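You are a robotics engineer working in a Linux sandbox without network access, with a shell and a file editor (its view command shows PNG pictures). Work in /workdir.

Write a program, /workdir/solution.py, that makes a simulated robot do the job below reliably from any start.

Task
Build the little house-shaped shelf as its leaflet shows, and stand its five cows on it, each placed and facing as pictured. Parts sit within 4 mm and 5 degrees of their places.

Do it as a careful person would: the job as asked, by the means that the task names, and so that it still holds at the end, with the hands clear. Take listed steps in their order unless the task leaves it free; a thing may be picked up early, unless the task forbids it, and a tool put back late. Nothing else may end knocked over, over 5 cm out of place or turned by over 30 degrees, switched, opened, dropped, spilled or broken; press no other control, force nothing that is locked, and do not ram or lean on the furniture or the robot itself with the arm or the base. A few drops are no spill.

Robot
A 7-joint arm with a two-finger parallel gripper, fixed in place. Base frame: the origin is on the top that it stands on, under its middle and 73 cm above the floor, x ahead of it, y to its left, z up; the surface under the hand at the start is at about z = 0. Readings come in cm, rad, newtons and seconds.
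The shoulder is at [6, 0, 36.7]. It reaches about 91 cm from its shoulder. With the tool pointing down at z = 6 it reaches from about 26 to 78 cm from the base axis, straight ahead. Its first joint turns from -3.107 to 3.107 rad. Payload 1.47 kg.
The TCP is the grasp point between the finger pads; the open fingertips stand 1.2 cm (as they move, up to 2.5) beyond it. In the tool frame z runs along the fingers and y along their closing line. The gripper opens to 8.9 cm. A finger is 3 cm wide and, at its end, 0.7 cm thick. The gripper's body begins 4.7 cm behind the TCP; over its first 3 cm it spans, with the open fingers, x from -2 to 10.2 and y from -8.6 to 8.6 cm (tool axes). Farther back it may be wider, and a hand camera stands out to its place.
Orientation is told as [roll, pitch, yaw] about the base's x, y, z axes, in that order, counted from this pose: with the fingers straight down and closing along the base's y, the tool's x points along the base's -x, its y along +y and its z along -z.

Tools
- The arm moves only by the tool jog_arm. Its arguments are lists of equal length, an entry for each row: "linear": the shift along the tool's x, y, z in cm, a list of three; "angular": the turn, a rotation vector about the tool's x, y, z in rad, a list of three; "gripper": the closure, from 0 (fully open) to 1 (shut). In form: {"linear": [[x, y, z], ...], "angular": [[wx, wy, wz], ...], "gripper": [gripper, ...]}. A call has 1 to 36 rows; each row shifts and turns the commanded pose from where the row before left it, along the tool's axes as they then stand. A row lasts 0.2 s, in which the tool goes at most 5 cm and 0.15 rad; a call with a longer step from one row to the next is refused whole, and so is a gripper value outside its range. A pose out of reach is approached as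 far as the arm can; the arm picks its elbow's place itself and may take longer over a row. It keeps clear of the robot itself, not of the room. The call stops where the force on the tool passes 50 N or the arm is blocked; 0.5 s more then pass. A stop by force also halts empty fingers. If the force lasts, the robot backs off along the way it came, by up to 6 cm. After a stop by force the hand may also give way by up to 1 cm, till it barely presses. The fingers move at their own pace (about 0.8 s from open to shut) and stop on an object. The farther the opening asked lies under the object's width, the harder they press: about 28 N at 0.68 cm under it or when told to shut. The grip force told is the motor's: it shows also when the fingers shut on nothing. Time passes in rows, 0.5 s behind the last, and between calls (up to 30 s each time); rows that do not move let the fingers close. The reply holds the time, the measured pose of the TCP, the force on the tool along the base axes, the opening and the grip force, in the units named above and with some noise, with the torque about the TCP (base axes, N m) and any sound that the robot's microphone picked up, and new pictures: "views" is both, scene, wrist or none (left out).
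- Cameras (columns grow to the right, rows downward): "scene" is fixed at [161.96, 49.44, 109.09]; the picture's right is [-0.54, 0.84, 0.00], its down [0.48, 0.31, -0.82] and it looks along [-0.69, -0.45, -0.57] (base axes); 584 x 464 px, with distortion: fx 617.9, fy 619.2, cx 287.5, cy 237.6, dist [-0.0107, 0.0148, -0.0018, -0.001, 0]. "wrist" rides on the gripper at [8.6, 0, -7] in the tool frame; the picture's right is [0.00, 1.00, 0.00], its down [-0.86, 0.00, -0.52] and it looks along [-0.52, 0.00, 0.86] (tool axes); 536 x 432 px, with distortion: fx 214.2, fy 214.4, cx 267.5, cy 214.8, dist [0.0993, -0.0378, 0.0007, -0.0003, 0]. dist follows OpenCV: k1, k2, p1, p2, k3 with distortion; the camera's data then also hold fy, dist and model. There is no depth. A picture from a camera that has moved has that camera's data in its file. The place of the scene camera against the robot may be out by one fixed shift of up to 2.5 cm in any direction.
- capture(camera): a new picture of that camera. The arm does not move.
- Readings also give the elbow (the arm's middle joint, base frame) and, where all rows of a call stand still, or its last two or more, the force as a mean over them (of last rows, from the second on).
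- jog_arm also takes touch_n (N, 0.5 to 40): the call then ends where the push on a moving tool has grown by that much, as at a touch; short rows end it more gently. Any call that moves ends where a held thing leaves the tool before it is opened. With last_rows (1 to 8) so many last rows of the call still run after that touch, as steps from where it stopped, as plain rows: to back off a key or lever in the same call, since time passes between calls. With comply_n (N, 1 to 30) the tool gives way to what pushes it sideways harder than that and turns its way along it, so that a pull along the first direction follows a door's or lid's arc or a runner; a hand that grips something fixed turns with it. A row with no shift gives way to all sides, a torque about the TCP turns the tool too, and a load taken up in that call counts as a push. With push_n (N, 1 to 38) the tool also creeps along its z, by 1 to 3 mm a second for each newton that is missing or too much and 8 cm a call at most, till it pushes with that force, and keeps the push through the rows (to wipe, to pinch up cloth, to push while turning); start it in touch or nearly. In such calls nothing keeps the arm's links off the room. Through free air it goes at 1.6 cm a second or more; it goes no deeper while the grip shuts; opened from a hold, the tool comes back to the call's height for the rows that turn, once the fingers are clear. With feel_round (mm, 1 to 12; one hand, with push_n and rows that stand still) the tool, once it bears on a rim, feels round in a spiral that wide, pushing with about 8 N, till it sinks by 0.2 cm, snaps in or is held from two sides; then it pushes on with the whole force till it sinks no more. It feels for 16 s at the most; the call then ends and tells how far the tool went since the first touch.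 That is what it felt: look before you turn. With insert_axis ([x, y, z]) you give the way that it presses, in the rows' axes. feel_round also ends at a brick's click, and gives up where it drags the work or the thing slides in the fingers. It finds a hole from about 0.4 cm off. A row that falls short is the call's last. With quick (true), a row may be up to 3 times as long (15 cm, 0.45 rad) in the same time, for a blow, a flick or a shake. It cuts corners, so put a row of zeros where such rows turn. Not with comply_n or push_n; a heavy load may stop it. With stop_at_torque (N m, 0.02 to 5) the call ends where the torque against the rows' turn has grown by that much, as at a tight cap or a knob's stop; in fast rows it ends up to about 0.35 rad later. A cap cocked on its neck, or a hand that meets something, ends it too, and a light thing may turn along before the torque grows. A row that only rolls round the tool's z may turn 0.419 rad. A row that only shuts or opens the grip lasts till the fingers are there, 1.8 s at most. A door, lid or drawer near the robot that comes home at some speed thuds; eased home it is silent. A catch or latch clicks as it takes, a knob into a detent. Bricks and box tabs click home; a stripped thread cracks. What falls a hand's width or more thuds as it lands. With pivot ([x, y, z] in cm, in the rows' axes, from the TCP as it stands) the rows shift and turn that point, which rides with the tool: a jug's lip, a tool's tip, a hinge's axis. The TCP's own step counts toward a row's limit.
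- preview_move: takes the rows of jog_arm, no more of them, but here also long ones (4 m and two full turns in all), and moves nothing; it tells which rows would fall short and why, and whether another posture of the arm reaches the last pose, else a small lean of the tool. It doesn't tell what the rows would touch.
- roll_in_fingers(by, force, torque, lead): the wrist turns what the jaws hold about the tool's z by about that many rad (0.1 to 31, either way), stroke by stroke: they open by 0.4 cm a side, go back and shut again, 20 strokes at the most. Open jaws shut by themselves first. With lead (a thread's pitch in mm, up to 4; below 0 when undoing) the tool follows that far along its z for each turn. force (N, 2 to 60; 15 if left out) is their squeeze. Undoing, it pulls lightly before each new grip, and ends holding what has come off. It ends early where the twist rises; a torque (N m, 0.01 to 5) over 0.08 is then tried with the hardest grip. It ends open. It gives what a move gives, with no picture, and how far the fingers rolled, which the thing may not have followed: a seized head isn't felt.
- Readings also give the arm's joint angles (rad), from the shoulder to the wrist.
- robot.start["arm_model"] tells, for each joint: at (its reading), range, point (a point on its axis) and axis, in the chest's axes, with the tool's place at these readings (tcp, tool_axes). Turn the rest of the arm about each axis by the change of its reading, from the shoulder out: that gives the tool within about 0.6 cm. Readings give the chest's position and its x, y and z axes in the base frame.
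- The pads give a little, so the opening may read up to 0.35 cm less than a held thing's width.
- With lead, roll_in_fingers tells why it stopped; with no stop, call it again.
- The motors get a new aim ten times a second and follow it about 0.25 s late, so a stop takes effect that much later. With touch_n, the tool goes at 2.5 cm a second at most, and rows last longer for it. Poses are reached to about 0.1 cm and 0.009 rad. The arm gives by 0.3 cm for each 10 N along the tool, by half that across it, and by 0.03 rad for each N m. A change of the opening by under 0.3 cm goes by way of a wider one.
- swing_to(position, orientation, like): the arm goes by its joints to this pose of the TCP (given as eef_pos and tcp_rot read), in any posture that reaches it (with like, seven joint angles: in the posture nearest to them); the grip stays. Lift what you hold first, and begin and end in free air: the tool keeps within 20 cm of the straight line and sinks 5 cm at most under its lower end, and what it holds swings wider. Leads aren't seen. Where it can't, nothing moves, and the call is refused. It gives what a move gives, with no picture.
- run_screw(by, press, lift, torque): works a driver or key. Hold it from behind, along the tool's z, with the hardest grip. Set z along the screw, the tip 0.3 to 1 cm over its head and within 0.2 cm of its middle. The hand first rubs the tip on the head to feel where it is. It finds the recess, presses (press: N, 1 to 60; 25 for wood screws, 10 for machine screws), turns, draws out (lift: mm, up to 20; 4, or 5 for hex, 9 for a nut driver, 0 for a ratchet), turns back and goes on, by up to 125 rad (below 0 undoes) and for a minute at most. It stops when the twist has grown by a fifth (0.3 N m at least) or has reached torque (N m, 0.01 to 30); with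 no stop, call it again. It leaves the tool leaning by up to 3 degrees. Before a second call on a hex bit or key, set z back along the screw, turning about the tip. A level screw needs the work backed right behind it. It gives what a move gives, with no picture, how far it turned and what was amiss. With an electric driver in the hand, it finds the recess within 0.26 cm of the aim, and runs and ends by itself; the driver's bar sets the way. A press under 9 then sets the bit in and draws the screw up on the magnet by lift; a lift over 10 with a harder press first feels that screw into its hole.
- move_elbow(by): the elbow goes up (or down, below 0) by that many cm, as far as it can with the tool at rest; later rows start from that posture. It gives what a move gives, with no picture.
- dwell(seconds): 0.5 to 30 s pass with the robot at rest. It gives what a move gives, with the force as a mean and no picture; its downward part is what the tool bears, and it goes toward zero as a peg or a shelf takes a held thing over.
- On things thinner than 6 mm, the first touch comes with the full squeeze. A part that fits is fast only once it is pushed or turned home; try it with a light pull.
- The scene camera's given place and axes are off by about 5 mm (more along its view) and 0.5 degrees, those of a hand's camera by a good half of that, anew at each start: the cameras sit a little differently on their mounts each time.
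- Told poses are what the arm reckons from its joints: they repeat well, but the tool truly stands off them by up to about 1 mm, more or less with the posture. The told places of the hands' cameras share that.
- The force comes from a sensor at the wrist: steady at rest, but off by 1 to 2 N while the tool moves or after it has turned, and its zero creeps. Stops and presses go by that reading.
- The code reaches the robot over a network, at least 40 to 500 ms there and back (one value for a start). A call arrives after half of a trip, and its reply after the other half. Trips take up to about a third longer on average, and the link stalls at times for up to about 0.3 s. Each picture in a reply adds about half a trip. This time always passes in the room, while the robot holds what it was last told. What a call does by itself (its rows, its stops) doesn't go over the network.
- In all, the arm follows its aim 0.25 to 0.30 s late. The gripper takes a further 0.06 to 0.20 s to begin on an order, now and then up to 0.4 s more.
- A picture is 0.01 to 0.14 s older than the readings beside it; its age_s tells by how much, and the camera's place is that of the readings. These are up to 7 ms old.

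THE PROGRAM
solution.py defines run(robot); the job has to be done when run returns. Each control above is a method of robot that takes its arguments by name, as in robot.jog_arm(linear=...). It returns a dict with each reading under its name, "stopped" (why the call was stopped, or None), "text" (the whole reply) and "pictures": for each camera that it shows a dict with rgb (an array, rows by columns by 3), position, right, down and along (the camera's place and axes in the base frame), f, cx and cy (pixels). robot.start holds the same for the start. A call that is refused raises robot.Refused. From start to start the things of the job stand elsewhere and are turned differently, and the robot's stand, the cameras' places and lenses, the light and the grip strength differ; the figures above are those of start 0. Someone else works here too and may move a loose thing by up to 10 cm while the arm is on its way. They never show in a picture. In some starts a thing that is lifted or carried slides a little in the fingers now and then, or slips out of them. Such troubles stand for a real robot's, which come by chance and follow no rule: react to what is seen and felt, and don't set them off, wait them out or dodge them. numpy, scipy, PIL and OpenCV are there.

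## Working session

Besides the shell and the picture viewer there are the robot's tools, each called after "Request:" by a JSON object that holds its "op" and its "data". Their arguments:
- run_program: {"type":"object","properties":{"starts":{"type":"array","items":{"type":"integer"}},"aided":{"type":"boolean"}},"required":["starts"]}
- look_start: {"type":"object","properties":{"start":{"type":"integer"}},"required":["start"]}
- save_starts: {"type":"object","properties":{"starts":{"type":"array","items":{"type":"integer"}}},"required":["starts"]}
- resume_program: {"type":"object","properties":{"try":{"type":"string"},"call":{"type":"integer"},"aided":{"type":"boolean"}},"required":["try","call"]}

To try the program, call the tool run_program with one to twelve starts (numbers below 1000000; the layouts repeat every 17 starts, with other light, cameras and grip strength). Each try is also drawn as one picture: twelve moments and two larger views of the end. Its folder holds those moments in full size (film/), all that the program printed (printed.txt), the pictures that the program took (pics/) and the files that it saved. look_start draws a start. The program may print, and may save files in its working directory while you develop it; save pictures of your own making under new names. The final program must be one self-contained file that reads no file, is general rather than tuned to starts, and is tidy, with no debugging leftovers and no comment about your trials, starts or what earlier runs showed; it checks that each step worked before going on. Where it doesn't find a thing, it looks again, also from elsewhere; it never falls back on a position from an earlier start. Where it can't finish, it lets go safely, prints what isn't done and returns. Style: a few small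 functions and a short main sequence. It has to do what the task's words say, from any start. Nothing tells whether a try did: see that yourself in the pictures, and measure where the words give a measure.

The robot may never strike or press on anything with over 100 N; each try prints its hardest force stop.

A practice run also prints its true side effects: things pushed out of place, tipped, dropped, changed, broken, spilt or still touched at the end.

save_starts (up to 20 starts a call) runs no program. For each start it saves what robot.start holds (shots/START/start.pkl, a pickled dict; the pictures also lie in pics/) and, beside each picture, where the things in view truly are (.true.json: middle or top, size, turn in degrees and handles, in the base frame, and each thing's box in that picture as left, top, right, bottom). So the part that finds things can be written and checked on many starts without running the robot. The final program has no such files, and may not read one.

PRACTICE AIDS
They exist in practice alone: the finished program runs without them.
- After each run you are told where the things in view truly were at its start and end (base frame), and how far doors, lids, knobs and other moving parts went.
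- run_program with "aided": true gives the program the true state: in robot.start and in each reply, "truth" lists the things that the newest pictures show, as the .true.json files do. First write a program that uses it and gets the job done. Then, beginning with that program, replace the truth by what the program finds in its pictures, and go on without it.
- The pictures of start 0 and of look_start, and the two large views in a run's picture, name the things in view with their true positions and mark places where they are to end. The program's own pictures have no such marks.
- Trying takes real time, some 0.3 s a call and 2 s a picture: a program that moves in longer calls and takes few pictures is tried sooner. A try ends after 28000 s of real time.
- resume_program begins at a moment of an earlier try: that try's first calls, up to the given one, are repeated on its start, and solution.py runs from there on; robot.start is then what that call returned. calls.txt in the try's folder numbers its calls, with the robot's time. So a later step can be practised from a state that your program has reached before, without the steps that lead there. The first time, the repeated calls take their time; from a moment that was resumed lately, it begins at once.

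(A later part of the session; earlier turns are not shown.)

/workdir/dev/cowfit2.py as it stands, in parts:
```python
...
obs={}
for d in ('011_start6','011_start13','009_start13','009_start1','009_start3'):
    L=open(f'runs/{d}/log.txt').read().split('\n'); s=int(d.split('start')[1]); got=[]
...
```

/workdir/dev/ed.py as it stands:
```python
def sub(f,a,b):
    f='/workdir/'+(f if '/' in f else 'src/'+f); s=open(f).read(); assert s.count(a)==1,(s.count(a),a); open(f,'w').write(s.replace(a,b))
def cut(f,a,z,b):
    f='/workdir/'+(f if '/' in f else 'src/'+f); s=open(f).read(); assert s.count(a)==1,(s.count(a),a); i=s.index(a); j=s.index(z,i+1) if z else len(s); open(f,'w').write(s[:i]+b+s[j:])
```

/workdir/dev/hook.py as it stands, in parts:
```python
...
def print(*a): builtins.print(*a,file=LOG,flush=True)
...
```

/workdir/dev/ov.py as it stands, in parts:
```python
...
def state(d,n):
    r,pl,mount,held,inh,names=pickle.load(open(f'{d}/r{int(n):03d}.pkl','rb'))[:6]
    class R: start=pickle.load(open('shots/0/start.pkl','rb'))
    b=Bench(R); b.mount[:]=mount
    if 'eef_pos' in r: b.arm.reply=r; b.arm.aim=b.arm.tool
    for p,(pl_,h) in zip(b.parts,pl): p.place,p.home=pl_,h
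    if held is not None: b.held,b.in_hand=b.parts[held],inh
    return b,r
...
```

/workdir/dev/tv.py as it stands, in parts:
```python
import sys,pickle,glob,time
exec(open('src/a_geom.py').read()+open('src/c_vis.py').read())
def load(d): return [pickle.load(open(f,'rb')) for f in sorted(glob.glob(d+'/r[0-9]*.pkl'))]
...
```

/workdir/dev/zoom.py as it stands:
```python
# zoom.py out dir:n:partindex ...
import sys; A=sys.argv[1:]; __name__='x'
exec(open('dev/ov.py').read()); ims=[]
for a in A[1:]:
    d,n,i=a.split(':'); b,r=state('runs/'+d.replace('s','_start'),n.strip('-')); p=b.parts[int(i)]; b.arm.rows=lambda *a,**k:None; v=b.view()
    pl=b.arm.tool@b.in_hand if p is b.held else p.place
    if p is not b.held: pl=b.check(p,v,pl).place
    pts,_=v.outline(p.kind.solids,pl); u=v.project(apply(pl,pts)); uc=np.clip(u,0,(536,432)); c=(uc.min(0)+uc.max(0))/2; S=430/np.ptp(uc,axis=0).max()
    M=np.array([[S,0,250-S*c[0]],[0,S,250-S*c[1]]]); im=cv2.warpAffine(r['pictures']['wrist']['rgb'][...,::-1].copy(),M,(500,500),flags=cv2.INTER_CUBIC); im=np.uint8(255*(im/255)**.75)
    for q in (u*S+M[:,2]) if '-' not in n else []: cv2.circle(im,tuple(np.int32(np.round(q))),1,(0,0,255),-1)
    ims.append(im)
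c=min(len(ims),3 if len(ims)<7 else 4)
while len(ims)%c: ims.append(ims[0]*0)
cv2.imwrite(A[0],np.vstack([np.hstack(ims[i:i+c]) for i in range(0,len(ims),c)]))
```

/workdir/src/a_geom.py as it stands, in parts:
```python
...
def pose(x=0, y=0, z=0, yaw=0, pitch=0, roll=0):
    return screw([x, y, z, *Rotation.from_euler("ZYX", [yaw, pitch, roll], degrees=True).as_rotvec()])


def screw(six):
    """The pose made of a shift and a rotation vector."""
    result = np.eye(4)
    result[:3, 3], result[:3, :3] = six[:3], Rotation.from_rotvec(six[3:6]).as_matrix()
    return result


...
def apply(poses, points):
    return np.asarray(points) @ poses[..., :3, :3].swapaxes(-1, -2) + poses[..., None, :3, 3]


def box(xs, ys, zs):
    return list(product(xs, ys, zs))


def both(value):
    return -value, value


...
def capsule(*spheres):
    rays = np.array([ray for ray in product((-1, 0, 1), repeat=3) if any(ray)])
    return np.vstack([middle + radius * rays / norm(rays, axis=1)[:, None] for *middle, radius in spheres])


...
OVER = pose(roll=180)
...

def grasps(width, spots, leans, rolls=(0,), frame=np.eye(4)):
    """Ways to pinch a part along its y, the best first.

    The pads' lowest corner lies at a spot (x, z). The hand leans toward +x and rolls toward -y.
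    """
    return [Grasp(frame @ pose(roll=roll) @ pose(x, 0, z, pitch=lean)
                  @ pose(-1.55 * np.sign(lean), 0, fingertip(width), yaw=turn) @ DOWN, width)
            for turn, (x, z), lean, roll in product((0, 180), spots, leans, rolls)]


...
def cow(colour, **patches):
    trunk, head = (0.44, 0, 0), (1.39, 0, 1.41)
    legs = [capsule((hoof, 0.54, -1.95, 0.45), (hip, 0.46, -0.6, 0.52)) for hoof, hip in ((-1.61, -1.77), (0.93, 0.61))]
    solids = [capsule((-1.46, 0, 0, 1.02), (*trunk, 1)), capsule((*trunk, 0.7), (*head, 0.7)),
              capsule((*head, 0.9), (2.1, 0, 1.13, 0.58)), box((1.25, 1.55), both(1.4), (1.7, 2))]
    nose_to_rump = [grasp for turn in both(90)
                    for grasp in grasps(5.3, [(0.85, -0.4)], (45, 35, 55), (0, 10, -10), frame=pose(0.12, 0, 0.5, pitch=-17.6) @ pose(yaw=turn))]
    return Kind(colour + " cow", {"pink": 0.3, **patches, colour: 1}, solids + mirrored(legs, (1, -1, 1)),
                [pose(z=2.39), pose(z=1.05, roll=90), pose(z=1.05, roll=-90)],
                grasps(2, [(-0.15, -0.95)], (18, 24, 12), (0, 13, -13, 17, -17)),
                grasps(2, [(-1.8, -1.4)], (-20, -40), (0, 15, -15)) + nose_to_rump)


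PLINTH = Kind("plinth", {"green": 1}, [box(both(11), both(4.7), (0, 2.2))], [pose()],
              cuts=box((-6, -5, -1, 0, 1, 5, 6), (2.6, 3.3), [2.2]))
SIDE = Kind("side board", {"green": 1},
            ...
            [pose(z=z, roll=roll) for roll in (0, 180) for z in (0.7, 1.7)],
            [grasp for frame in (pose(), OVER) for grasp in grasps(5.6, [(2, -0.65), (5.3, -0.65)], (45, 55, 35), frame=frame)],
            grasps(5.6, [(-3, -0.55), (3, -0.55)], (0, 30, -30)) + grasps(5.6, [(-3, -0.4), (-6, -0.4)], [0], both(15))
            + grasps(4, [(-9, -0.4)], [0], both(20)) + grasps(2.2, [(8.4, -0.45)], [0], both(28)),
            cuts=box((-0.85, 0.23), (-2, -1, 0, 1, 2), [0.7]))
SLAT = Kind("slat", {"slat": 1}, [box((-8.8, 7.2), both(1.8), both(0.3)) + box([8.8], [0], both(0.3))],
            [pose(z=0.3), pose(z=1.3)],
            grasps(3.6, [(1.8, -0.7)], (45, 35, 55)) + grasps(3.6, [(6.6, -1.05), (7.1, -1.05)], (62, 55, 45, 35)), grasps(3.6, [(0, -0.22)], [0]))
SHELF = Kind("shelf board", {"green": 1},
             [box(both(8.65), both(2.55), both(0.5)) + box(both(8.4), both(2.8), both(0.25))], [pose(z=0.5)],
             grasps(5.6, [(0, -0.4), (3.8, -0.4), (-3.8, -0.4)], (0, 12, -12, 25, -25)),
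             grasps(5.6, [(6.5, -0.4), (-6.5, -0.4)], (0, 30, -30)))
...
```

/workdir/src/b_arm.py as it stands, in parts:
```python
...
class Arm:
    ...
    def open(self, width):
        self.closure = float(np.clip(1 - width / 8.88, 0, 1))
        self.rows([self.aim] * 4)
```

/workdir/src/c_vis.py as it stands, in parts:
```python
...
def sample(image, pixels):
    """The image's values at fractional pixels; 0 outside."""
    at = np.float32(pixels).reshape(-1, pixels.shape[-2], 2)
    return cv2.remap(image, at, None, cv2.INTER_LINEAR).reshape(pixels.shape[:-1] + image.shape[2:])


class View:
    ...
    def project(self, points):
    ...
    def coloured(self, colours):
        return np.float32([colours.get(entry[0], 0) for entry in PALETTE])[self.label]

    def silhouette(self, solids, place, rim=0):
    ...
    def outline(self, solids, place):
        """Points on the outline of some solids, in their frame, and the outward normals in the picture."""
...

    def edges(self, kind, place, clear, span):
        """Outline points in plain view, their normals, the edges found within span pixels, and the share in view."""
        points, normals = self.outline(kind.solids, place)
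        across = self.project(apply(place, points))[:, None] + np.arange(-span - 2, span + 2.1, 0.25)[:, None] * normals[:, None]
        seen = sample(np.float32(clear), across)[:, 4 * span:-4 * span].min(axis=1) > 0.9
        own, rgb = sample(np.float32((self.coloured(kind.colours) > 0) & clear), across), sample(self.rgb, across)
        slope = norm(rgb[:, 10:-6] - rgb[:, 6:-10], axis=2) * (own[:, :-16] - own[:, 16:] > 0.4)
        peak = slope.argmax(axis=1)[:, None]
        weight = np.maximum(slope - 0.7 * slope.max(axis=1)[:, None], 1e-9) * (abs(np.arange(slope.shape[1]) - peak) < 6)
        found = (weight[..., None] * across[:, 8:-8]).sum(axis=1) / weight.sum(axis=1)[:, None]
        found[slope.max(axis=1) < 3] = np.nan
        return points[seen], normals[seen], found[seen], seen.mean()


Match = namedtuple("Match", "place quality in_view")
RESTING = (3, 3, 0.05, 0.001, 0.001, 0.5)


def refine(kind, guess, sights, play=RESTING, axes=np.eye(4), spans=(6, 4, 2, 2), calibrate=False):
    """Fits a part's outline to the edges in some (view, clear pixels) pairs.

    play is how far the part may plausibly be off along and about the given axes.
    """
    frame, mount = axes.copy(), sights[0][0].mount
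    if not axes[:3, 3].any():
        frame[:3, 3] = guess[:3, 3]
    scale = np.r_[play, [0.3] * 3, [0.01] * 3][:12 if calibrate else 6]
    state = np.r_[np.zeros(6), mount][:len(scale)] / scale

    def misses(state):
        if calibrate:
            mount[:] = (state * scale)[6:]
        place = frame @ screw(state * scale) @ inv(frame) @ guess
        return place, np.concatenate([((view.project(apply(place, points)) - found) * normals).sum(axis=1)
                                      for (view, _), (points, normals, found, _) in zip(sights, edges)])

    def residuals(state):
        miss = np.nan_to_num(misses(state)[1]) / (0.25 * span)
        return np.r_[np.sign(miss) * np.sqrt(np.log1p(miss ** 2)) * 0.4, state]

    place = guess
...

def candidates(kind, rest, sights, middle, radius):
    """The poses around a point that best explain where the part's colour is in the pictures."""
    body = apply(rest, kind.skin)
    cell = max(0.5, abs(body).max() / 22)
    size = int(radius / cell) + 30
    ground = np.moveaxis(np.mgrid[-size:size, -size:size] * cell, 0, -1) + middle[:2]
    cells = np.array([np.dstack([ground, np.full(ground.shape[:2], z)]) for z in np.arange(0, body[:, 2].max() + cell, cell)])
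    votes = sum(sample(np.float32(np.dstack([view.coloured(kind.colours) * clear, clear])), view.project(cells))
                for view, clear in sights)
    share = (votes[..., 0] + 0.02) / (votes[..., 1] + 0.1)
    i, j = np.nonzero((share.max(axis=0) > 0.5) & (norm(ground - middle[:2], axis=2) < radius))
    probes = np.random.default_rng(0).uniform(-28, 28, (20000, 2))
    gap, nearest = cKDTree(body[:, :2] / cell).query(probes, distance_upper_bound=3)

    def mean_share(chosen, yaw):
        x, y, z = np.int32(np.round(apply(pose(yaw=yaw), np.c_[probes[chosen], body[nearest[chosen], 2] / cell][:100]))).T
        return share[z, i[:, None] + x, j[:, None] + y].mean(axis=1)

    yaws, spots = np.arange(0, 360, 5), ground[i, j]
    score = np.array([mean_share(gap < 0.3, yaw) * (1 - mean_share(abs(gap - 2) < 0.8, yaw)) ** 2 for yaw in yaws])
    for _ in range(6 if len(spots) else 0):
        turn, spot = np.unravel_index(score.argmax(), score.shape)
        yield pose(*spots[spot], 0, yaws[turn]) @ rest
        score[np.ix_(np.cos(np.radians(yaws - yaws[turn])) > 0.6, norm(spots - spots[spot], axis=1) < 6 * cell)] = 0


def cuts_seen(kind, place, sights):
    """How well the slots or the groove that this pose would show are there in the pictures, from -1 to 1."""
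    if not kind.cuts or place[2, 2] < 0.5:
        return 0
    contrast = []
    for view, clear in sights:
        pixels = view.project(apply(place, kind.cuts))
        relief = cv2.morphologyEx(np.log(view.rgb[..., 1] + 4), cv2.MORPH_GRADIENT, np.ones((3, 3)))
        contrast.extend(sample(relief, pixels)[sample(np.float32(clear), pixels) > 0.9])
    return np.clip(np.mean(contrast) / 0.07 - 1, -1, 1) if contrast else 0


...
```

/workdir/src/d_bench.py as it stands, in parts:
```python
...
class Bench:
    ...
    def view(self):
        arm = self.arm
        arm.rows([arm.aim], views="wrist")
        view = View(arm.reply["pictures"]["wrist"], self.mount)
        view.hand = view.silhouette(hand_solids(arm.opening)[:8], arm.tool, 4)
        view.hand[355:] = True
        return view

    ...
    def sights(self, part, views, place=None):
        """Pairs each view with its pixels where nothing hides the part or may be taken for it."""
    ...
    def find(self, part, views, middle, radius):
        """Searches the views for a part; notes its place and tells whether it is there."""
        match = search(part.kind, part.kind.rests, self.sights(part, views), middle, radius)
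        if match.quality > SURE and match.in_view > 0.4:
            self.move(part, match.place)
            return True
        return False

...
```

```bash
cd /workdir; python dev/zoom.py v/a.png 011s6:37:4 011s6:43:4 011s6:32:3 009s1:172:2 009s3:180:2 009s3:184:2; cat > dev/t2.py <<'E'
import sys,re; __name__='x'
exec(open('dev/ov.py').read())
O=[]
for d,ns in (('011_start6',(37,43)),('009_start1',(120,123)),('009_start3',(156,)),('011_start13',[int(l.split()[1]) for l in open('runs/011_start13/log.txt') if l.startswith('LOOK') and l.split()[2]=='4'])):
    ss=[]
    for n in ns:
        b,r=state('runs/'+d,n); b.arm.rows=lambda *a,**k:None; p=b.parts[4]; ss+=b.sights(p,[b.view()],p.place)
    pl=p.place.copy(); pl[2,3]=.5; O.append((pl,ss))
for L,W,c,cx in product((8.65,),(2.8,2.85,2.9),(.25,.15,.08),(.25,.12)):
    SHELF.solids=[box(both(L),both(W-.3),both(.5))+box(both(L-cx),both(W),both(.5-c))]; o=[]
    for pl,ss in O:
        m=refine(SHELF,pl,ss,play=(3,3,.01,.001,.001,.5)); e=np.concatenate([((f-v.project(apply(m.place,p)))*n).sum(1) for v,cl in ss for p,n,f,_ in [v.edges(SHELF,m.place,cl,2)]]); o.append('%.2f/%.2f/%.2f'%(np.nanmedian(abs(e)),np.nanmedian(e),m.place[2,3]))
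    print(L,W,c,cx,*o)
E
python dev/t2.py
```

```text
8.65 2.8 0.25 0.25 0.39/0.39/0.51 0.42/0.37/0.51 0.38/0.38/0.50 0.31/0.31/0.51
8.65 2.8 0.25 0.12 0.39/0.39/0.51 0.44/0.39/0.51 0.69/0.69/0.50 0.27/0.27/0.51
8.65 2.8 0.15 0.25 0.32/0.32/0.51 0.34/0.24/0.51 0.42/0.42/0.51 0.27/0.27/0.51
8.65 2.8 0.15 0.12 0.31/0.31/0.51 0.33/0.20/0.51 0.44/0.44/0.51 0.25/0.25/0.51
8.65 2.8 0.08 0.25 0.24/0.24/0.51 0.42/0.25/0.51 0.21/0.20/0.50 0.22/0.21/0.51
8.65 2.8 0.08 0.12 0.23/0.22/0.51 0.41/0.27/0.51 0.21/0.21/0.50 0.21/0.21/0.51
8.65 2.85 0.25 0.25 0.20/0.06/0.51 0.36/0.22/0.51 0.09/0.04/0.50 0.22/0.11/0.50
8.65 2.85 0.25 0.12 0.20/0.07/0.51 0.37/0.25/0.51 0.10/0.05/0.50 0.23/0.10/0.50
8.65 2.85 0.15 0.25 0.24/-0.15/0.50 0.39/0.05/0.50 0.26/-0.26/0.50 0.27/-0.01/0.50
8.65 2.85 0.15 0.12 0.24/-0.15/0.50 0.38/0.02/0.50 0.24/-0.24/0.50 0.26/0.01/0.50
8.65 2.85 0.08 0.25 0.31/-0.25/0.50 0.48/-0.02/0.50 0.42/-0.42/0.50 0.30/-0.03/0.50
8.65 2.85 0.08 0.12 0.31/-0.26/0.50 0.52/-0.03/0.50 0.42/-0.42/0.50 0.28/-0.00/0.50
8.65 2.9 0.25 0.25 0.49/-0.44/0.50 0.54/-0.17/0.50 0.46/-0.45/0.50 0.32/0.11/0.50
8.65 2.9 0.25 0.12 0.49/-0.46/0.50 0.51/-0.17/0.50 0.47/-0.47/0.50 0.31/0.07/0.50
8.65 2.9 0.15 0.25 0.41/-0.30/0.50 0.78/-0.14/0.50 0.30/-0.29/0.50 0.28/0.05/0.50
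8.65 2.9 0.15 0.12 0.42/-0.31/0.50 0.82/-0.06/0.50 0.30/-0.30/0.50 0.26/0.10/0.50
8.65 2.9 0.08 0.25 0.36/-0.24/0.50 0.72/0.17/0.50 1.00/-1.00/0.50 0.25/0.03/0.50
8.65 2.9 0.08 0.12 0.36/-0.25/0.50 0.73/0.09/0.50 0.28/-0.28/0.50 0.24/0.02/0.50
```

View /workdir/v/a.png

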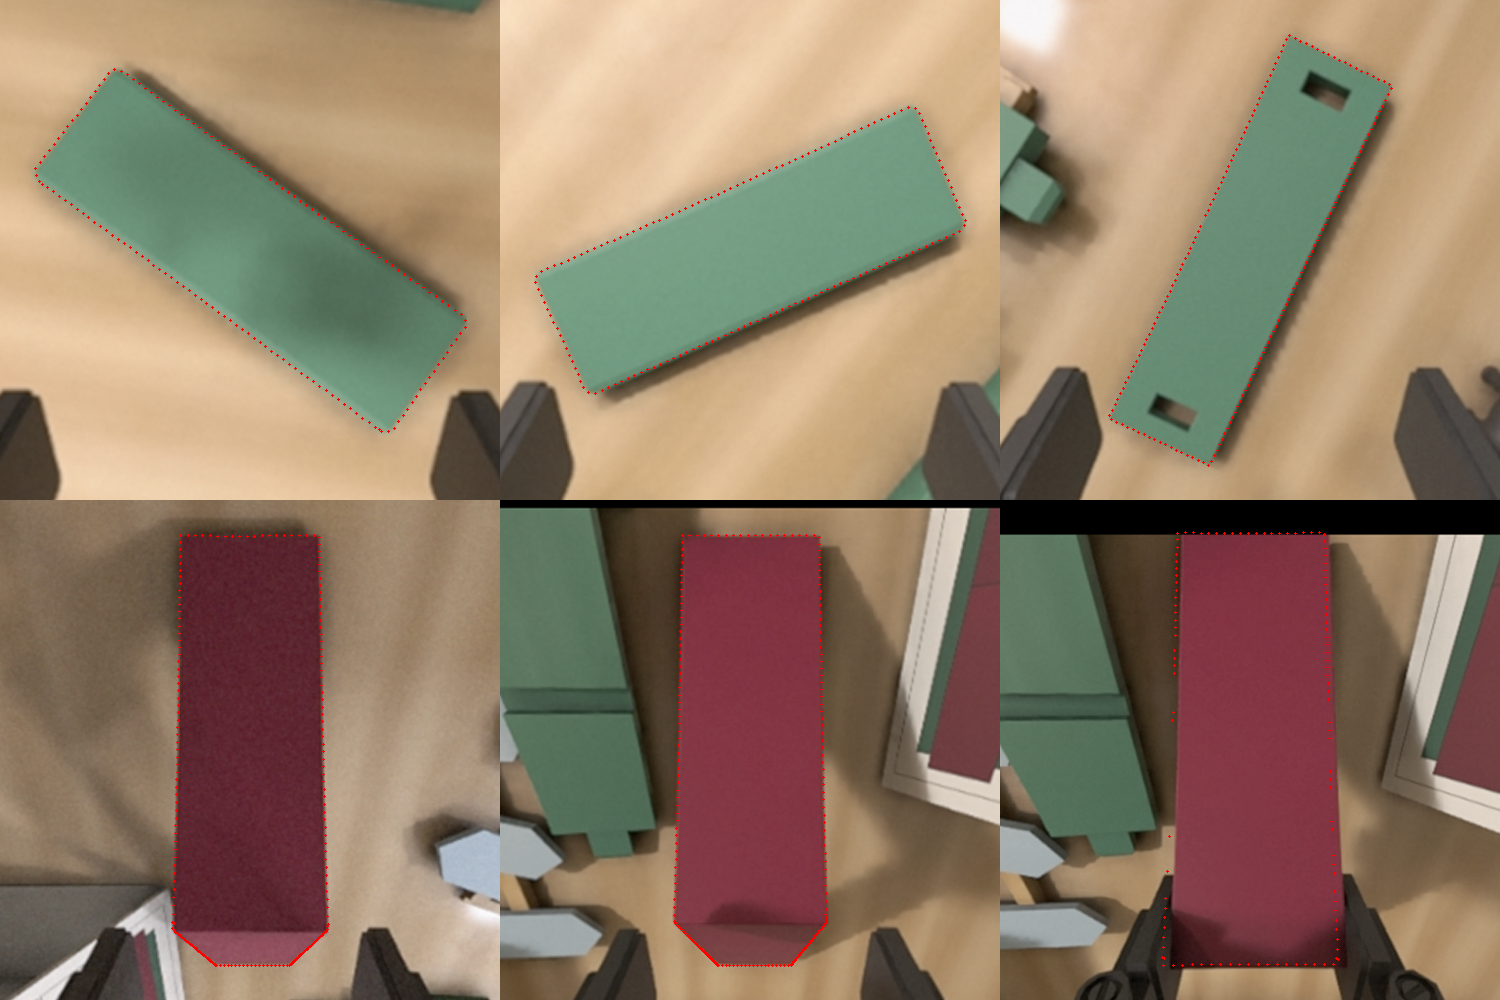

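```bash
cd /workdir; grep -A9 'PLAN shelf' runs/009_start3/log.txt | grep -o 'w [0-9.]* ' | tail -1; cat > dev/p.py <<'E'
from ed import *
sub('a_geom.py','for ray in product((-1, 0, 1), repeat=3) if any(ray)]','for ray in product(range(-2, 3), repeat=3) if 2 in np.abs(ray)]')
cut('a_geom.py','    trunk, head = ','    nose_to_rump','''    head = 1.39, 0, 1.39, 0.89
    legs = [capsule((hoof, 0.56, -1.95, 0.47), (hip, 0.43, -0.57, 0.6)) for hoof, hip in ((-1.64, -1.75), (0.89, 0.58))]
    solids = [capsule((-1.52, 0, -0.08, 1.03), (0.48, 0, -0.06, 0.96)), capsule((0.5, 0, 0.1, 0.7), head),
              capsule(head, (2.15, 0, 1.03, 0.54)), capsule(*[(1.4, y, 1.82, 0.15) for y in both(1.23)])]
''')
sub('a_geom.py','cuts=box((-6, -5, -1, 0, 1, 5, 6), (2.6, 3.3), [2.2]))','''cuts=[box((x - 1.84, x + 1.84), (2.61, 3.29), [2.2]) for x in (-5.2, 0, 5.2)]
              + [box((x - 0.54, x + 0.54), (-2.54, 1.54), [2.2]) for x in both(8.8)])''')
sub('a_geom.py','cuts=box((-0.85, 0.23), (-2, -1, 0, 1, 2), [0.7]))','cuts=[box((-0.85, 0.23), both(2.8), [0.7])])')
sub('a_geom.py','box(both(8.4), both(2.8), both(0.25))','box(both(8.4), both(2.82), both(0.35))')
sub('a_geom.py','def grasps(width, spots, leans, rolls=(0,), frame=np.eye(4)):','def grasps(width, spots, leans, rolls=(0,), frame=np.eye(4), turns=(0, 180)):')
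sub('a_geom.py','in product((0, 180), spots, leans, rolls)]','in product(turns, spots, leans, rolls)]')
sub('a_geom.py','''    The pads' lowest corner lies at a spot (x, z). The hand leans toward +x and rolls toward -y.
''','''    The pads' lowest corner lies at a spot (x, z). The hand leans toward +x and rolls toward -y.
    At turn 0 the camera is on the side of -x.
''')
sub('a_geom.py','[grasp for frame in (pose(), OVER) for grasp in grasps(5.6, [(2, -0.65), (5.3, -0.65)], (45, 55, 35), frame=frame)],','''[grasp for frame in (pose(), OVER)
             for grasp in grasps(5.6, [(2, -0.62), (5.3, -0.62)], (45, 55, 35, 25), frame=frame, turns=[0])],''')
sub('a_geom.py','grasps(3.6, [(1.8, -0.7)], (45, 35, 55)) + grasps(3.6, [(6.6, -1.05), (7.1, -1.05)], (62, 55, 45, 35)), grasps(3.6, [(0, -0.22)], [0]))','grasps(3.6, [(1.8, -0.7), (5.7, -0.7)], (45, 35, 55, 62), turns=[0]), grasps(3.6, [(0, -0.22)], (0, 30, -30)))')
cut('c_vis.py','    def edges(','def candidates','''    def edges(self, kind, place, clear, span):
        """Points of a part's outline and cuts that are in plain view, with the edges found within span pixels of them."""
        rings = [self.outline(solids, place) for solids in [kind.solids] + [[cut] for cut in kind.cuts]
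                 if solids is kind.solids or (inv(place) @ self.told)[2, 3] > 4]
        points, normals = map(np.vstack, zip(*rings))
        on_cut = np.arange(len(points)) >= len(rings[0][0])
        across = self.project(apply(place, points))[:, None] + np.arange(-span - 2, span + 2.1, 0.25)[:, None] * normals[:, None]
        seen = sample(np.float32(clear), across)[:, 4 * span:-4 * span].min(axis=1) > 0.9
        own, rgb = sample(np.float32((self.coloured(kind.colours) > 0) & clear), across), sample(self.rgb, across)
        rise = rgb[:, 10:-6] - rgb[:, 6:-10]
        slope = np.where(on_cut[:, None], rise[..., 1] * (own[:, 16:] > 0.5) * (span < 4),
                         norm(rise, axis=2) * (own[:, :-16] - own[:, 16:] > 0.4))
        peak = slope.argmax(axis=1)[:, None]
        weight = np.maximum(slope - 0.7 * slope.max(axis=1)[:, None], 1e-9) * (abs(np.arange(slope.shape[1]) - peak) < 6)
        found = (weight[..., None] * across[:, 8:-8]).sum(axis=1) / weight.sum(axis=1)[:, None]
        found[slope.max(axis=1) < 3] = np.nan
        return Edges(points[seen], normals[seen], found[seen], on_cut[seen], seen.mean())


Edges = namedtuple("Edges", "points normals found on_cut in_view")
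Match = namedtuple("Match", "place quality in_view cuts")
RESTING = (3, 3, 0.03, 0.001, 0.001, 0.5)


def refine(kind, guess, sights, play=RESTING, axes=None, spans=(6, 4, 2, 2), calibrate=False, felt=None):
    """Fits a part's edges to some (view, clear pixels) pairs.

    play is how far the part may plausibly be off along and about the given axes.
    felt is a point of the part and the plane in which a touch has shown it to lie.
    """
    axes, mount = pose(*guess[:3, 3]) if axes is None else axes, sights[0][0].mount
    scale = np.r_[play, [0.3] * 3, [0.01] * 3][:12 if calibrate else 6]
    state = np.r_[np.zeros(6), mount][:len(scale)] / scale

    def misses(state):
        if calibrate:
            mount[:] = (state * scale)[6:]
        place = axes @ screw(state * scale) @ inv(axes) @ guess
        return place, np.concatenate([((view.project(apply(place, some.points)) - some.found) * some.normals).sum(axis=1)
                                      for (view, _), some in zip(sights, edges)])

    def residuals(state):
        place, miss = misses(state)
        miss = np.nan_to_num(miss) / (0.25 * span)
        return np.r_[np.sign(miss) * np.sqrt(np.log1p(miss ** 2)) * 0.4, state, 50 * felt[1] @ place @ felt[0] if felt else 0]

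    place = guess
    for span in spans:
        edges = [view.edges(kind, place, clear, span) for view, clear in sights]
        state = least_squares(residuals, state, method="lm", xtol=1e-4, ftol=1e-4).x
        place, miss = misses(state)
    met, on_cut = abs(miss) < 1.3, np.concatenate([some.on_cut for some in edges])
    inside = np.concatenate([view.coloured(kind.colours)[view.silhouette(kind.solids, place) & clear] for view, clear in sights])
    quality = agreement(np.vstack([some.normals for some in edges])[~on_cut], met[~on_cut])
    return Match(place, quality * min(1, 3 * (inside == 1).sum() / (len(inside) + 1)), max(some.in_view for some in edges),
                 (met[on_cut] - 0.25).sum() / (on_cut.sum() + 5))


def agreement(normals, met):
    """The share of the outline that met an edge, with most weight on the direction in which it is least."""
    share, slack = met.sum() / (len(met) + 3), 6 * np.eye(2)
    return np.linalg.eigvals(inv(normals.T @ normals + slack) @ (normals[met].T @ normals[met] + share * slack)).real.min()


''')
cut('c_vis.py','def cuts_seen',None,'''def best(matches):
    return max(matches, default=Match(None, 0, 0, 0),
               key=lambda match: match.quality * min(1, 1.5 * match.in_view) + 0.4 * match.cuts)


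def search(kind, sights, middle, radius, guesses=()):
    """The best match for a part that rests within radius of a point."""
    guesses = chain(guesses, *[candidates(kind, rest, sights, middle, radius) for rest in kind.rests])
    return best(refine(kind, guess, sights) for guess in guesses)


''')
sub('d_bench.py','search(part.kind, part.kind.rests, self','search(part.kind, self')
E
python dev/p.py; cat dev/tv.py; (python dev/tv.py 0 > /tmp/o0 2>&1 & python dev/tv.py 1 > /tmp/o1 2>&1; wait); cat /tmp/o0 /tmp/o1 | cut -c1-330
```

```text
w 5.59 
import sys,pickle,glob,time
exec(open('src/a_geom.py').read()+open('src/c_vis.py').read())
def load(d): return [pickle.load(open(f,'rb')) for f in sorted(glob.glob(d+'/r[0-9]*.pkl'))]
def reading(r): return pose(*r['eef_pos'],*np.degrees(r['tcp_rot'])[::-1])@DOWN
LAY=pickle.load(open('dev/layouts.pkl','rb'))
def mk(r,mount):
    v=View(r['pictures']['wrist'],mount); v.hand=v.silhouette(hand_solids(r['width'])[:9],reading(r),4); v.hand[355:]=True; return v
def err(k,T,tr):
    key={'plinth':'green pl'}.get(k.name,k.name)
    t=min([t for t in tr if key in t['name'] and 'slotted' not in t['name'].replace('slotted top','top')],key=lambda t:norm(t['centre'][:2]-T[:2,3]),default=tr[0])
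    y=np.degrees(np.arctan2(T[1,0],T[0,0]))-t['yaw']-{'side board':180,'slat':90,'leaflet':90}.get(k.name,0); m=180 if k in(SHELF,TOP,ROOF) else 360
    return norm(t['centre'][:2]-T[:2,3]),(y+m/2)%m-m/2
if __name__=='__main__':
  ims=[]
  for d in sorted(glob.glob('runs/00[78]*'))[int(sys.argv[1])::2]:
    rs=load(d); mount=np.zeros(6); V=[mk(r,mount) for r in rs[:4]]; S=[(v,~v.hand&~v.silhouette(ROBOT_STAND[:1],pose(),2)) for v in V]; tr=LAY[int(d.split('start')[1])%17]; t0=time.time(); o=[]; P={}
    for k in (PLINTH,LEAFLET,ROOF,TOP,SHELF,SIDE,SIDE,SLAT,SLAT,SLAT,YELLOW,PINK,BROWN,BLACK,WHITE):
        m=search(k,k.rests[:2] if k in(SIDE,SLAT) else k.rests[:1],S,P[PLINTH][:3,3] if P else np.array([40,0]),42 if k is LEAFLET else 60)
        if k is PLINTH: m=refine(k,m.place,S,calibrate=True)
        P[k]=m.place
        for v,c in S: c&=~v.silhouette(k.solids,m.place,1)
        if 'cow' in k.name or k is LEAFLET or m.quality<.7 or max(np.abs(err(k,m.place,tr)))>1.5: o.append('%s %.2f %.1f %.0f'%(k.name[:5],m.quality,*err(k,m.place,tr)))
    print(d[9:],round(time.time()-t0),'|'.join(o)); o=[]
    for r in rs[4:9]:
        v=mk(r,mount); k=min((YELLOW,PINK,BROWN,BLACK,WHITE),key=lambda k:norm(v.project(P[k][None,:3,3])[0]-[268,200]))
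        m=search(k,k.rests,[(v,~v.hand)],P[k][:3,3],11); o.append('%s %.2f %.1f %.0f'%(k.name[:2],m.quality,*err(k,m.place,tr)))
    print('     ','|'.join(o),mount.round(3))
    if len(ims)<2:
        v=V[1]; C=np.uint8([(90,140,190),(60,100,150),(0,160,0),(0,90,0),(255,120,0),(60,0,160),(0,0,0),(255,255,255),(255,0,255),(0,40,100),(0,220,220),(255,0,0)])
        a=v.picture['rgb'][...,::-1].copy(); a[cv2.morphologyEx(np.uint8(S[1][1]),cv2.MORPH_GRADIENT,np.ones((2,2)))>0]=(0,255,255); ims.append(np.hstack([a,C[v.label]]))
  cv2.imwrite('v/a%s.png'%sys.argv[1],np.vstack(ims))
Traceback (most recent call last):
  File "/workdir/dev/tv.py", line 18, in <module>
    m=search(k,k.rests[:2] if k in(SIDE,SLAT) else k.rests[:1],S,P[PLINTH][:3,3] if P else np.array([40,0]),42 if k is LEAFLET else 60)
  File "<string>", line 385, in search
  File "<string>", line 378, in best
  File "<string>", line 385, in <genexpr>
TypeError: 'int' object is not iterable
Traceback (most recent call last):
  File "/workdir/dev/tv.py", line 18, in <module>
    m=search(k,k.rests[:2] if k in(SIDE,SLAT) else k.rests[:1],S,P[PLINTH][:3,3] if P else np.array([40,0]),42 if k is LEAFLET else 60)
  File "<string>", line 385, in search
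  File "<string>", line 378, in best
  File "<string>", line 385, in <genexpr>
TypeError: 'int' object is not iterable
```

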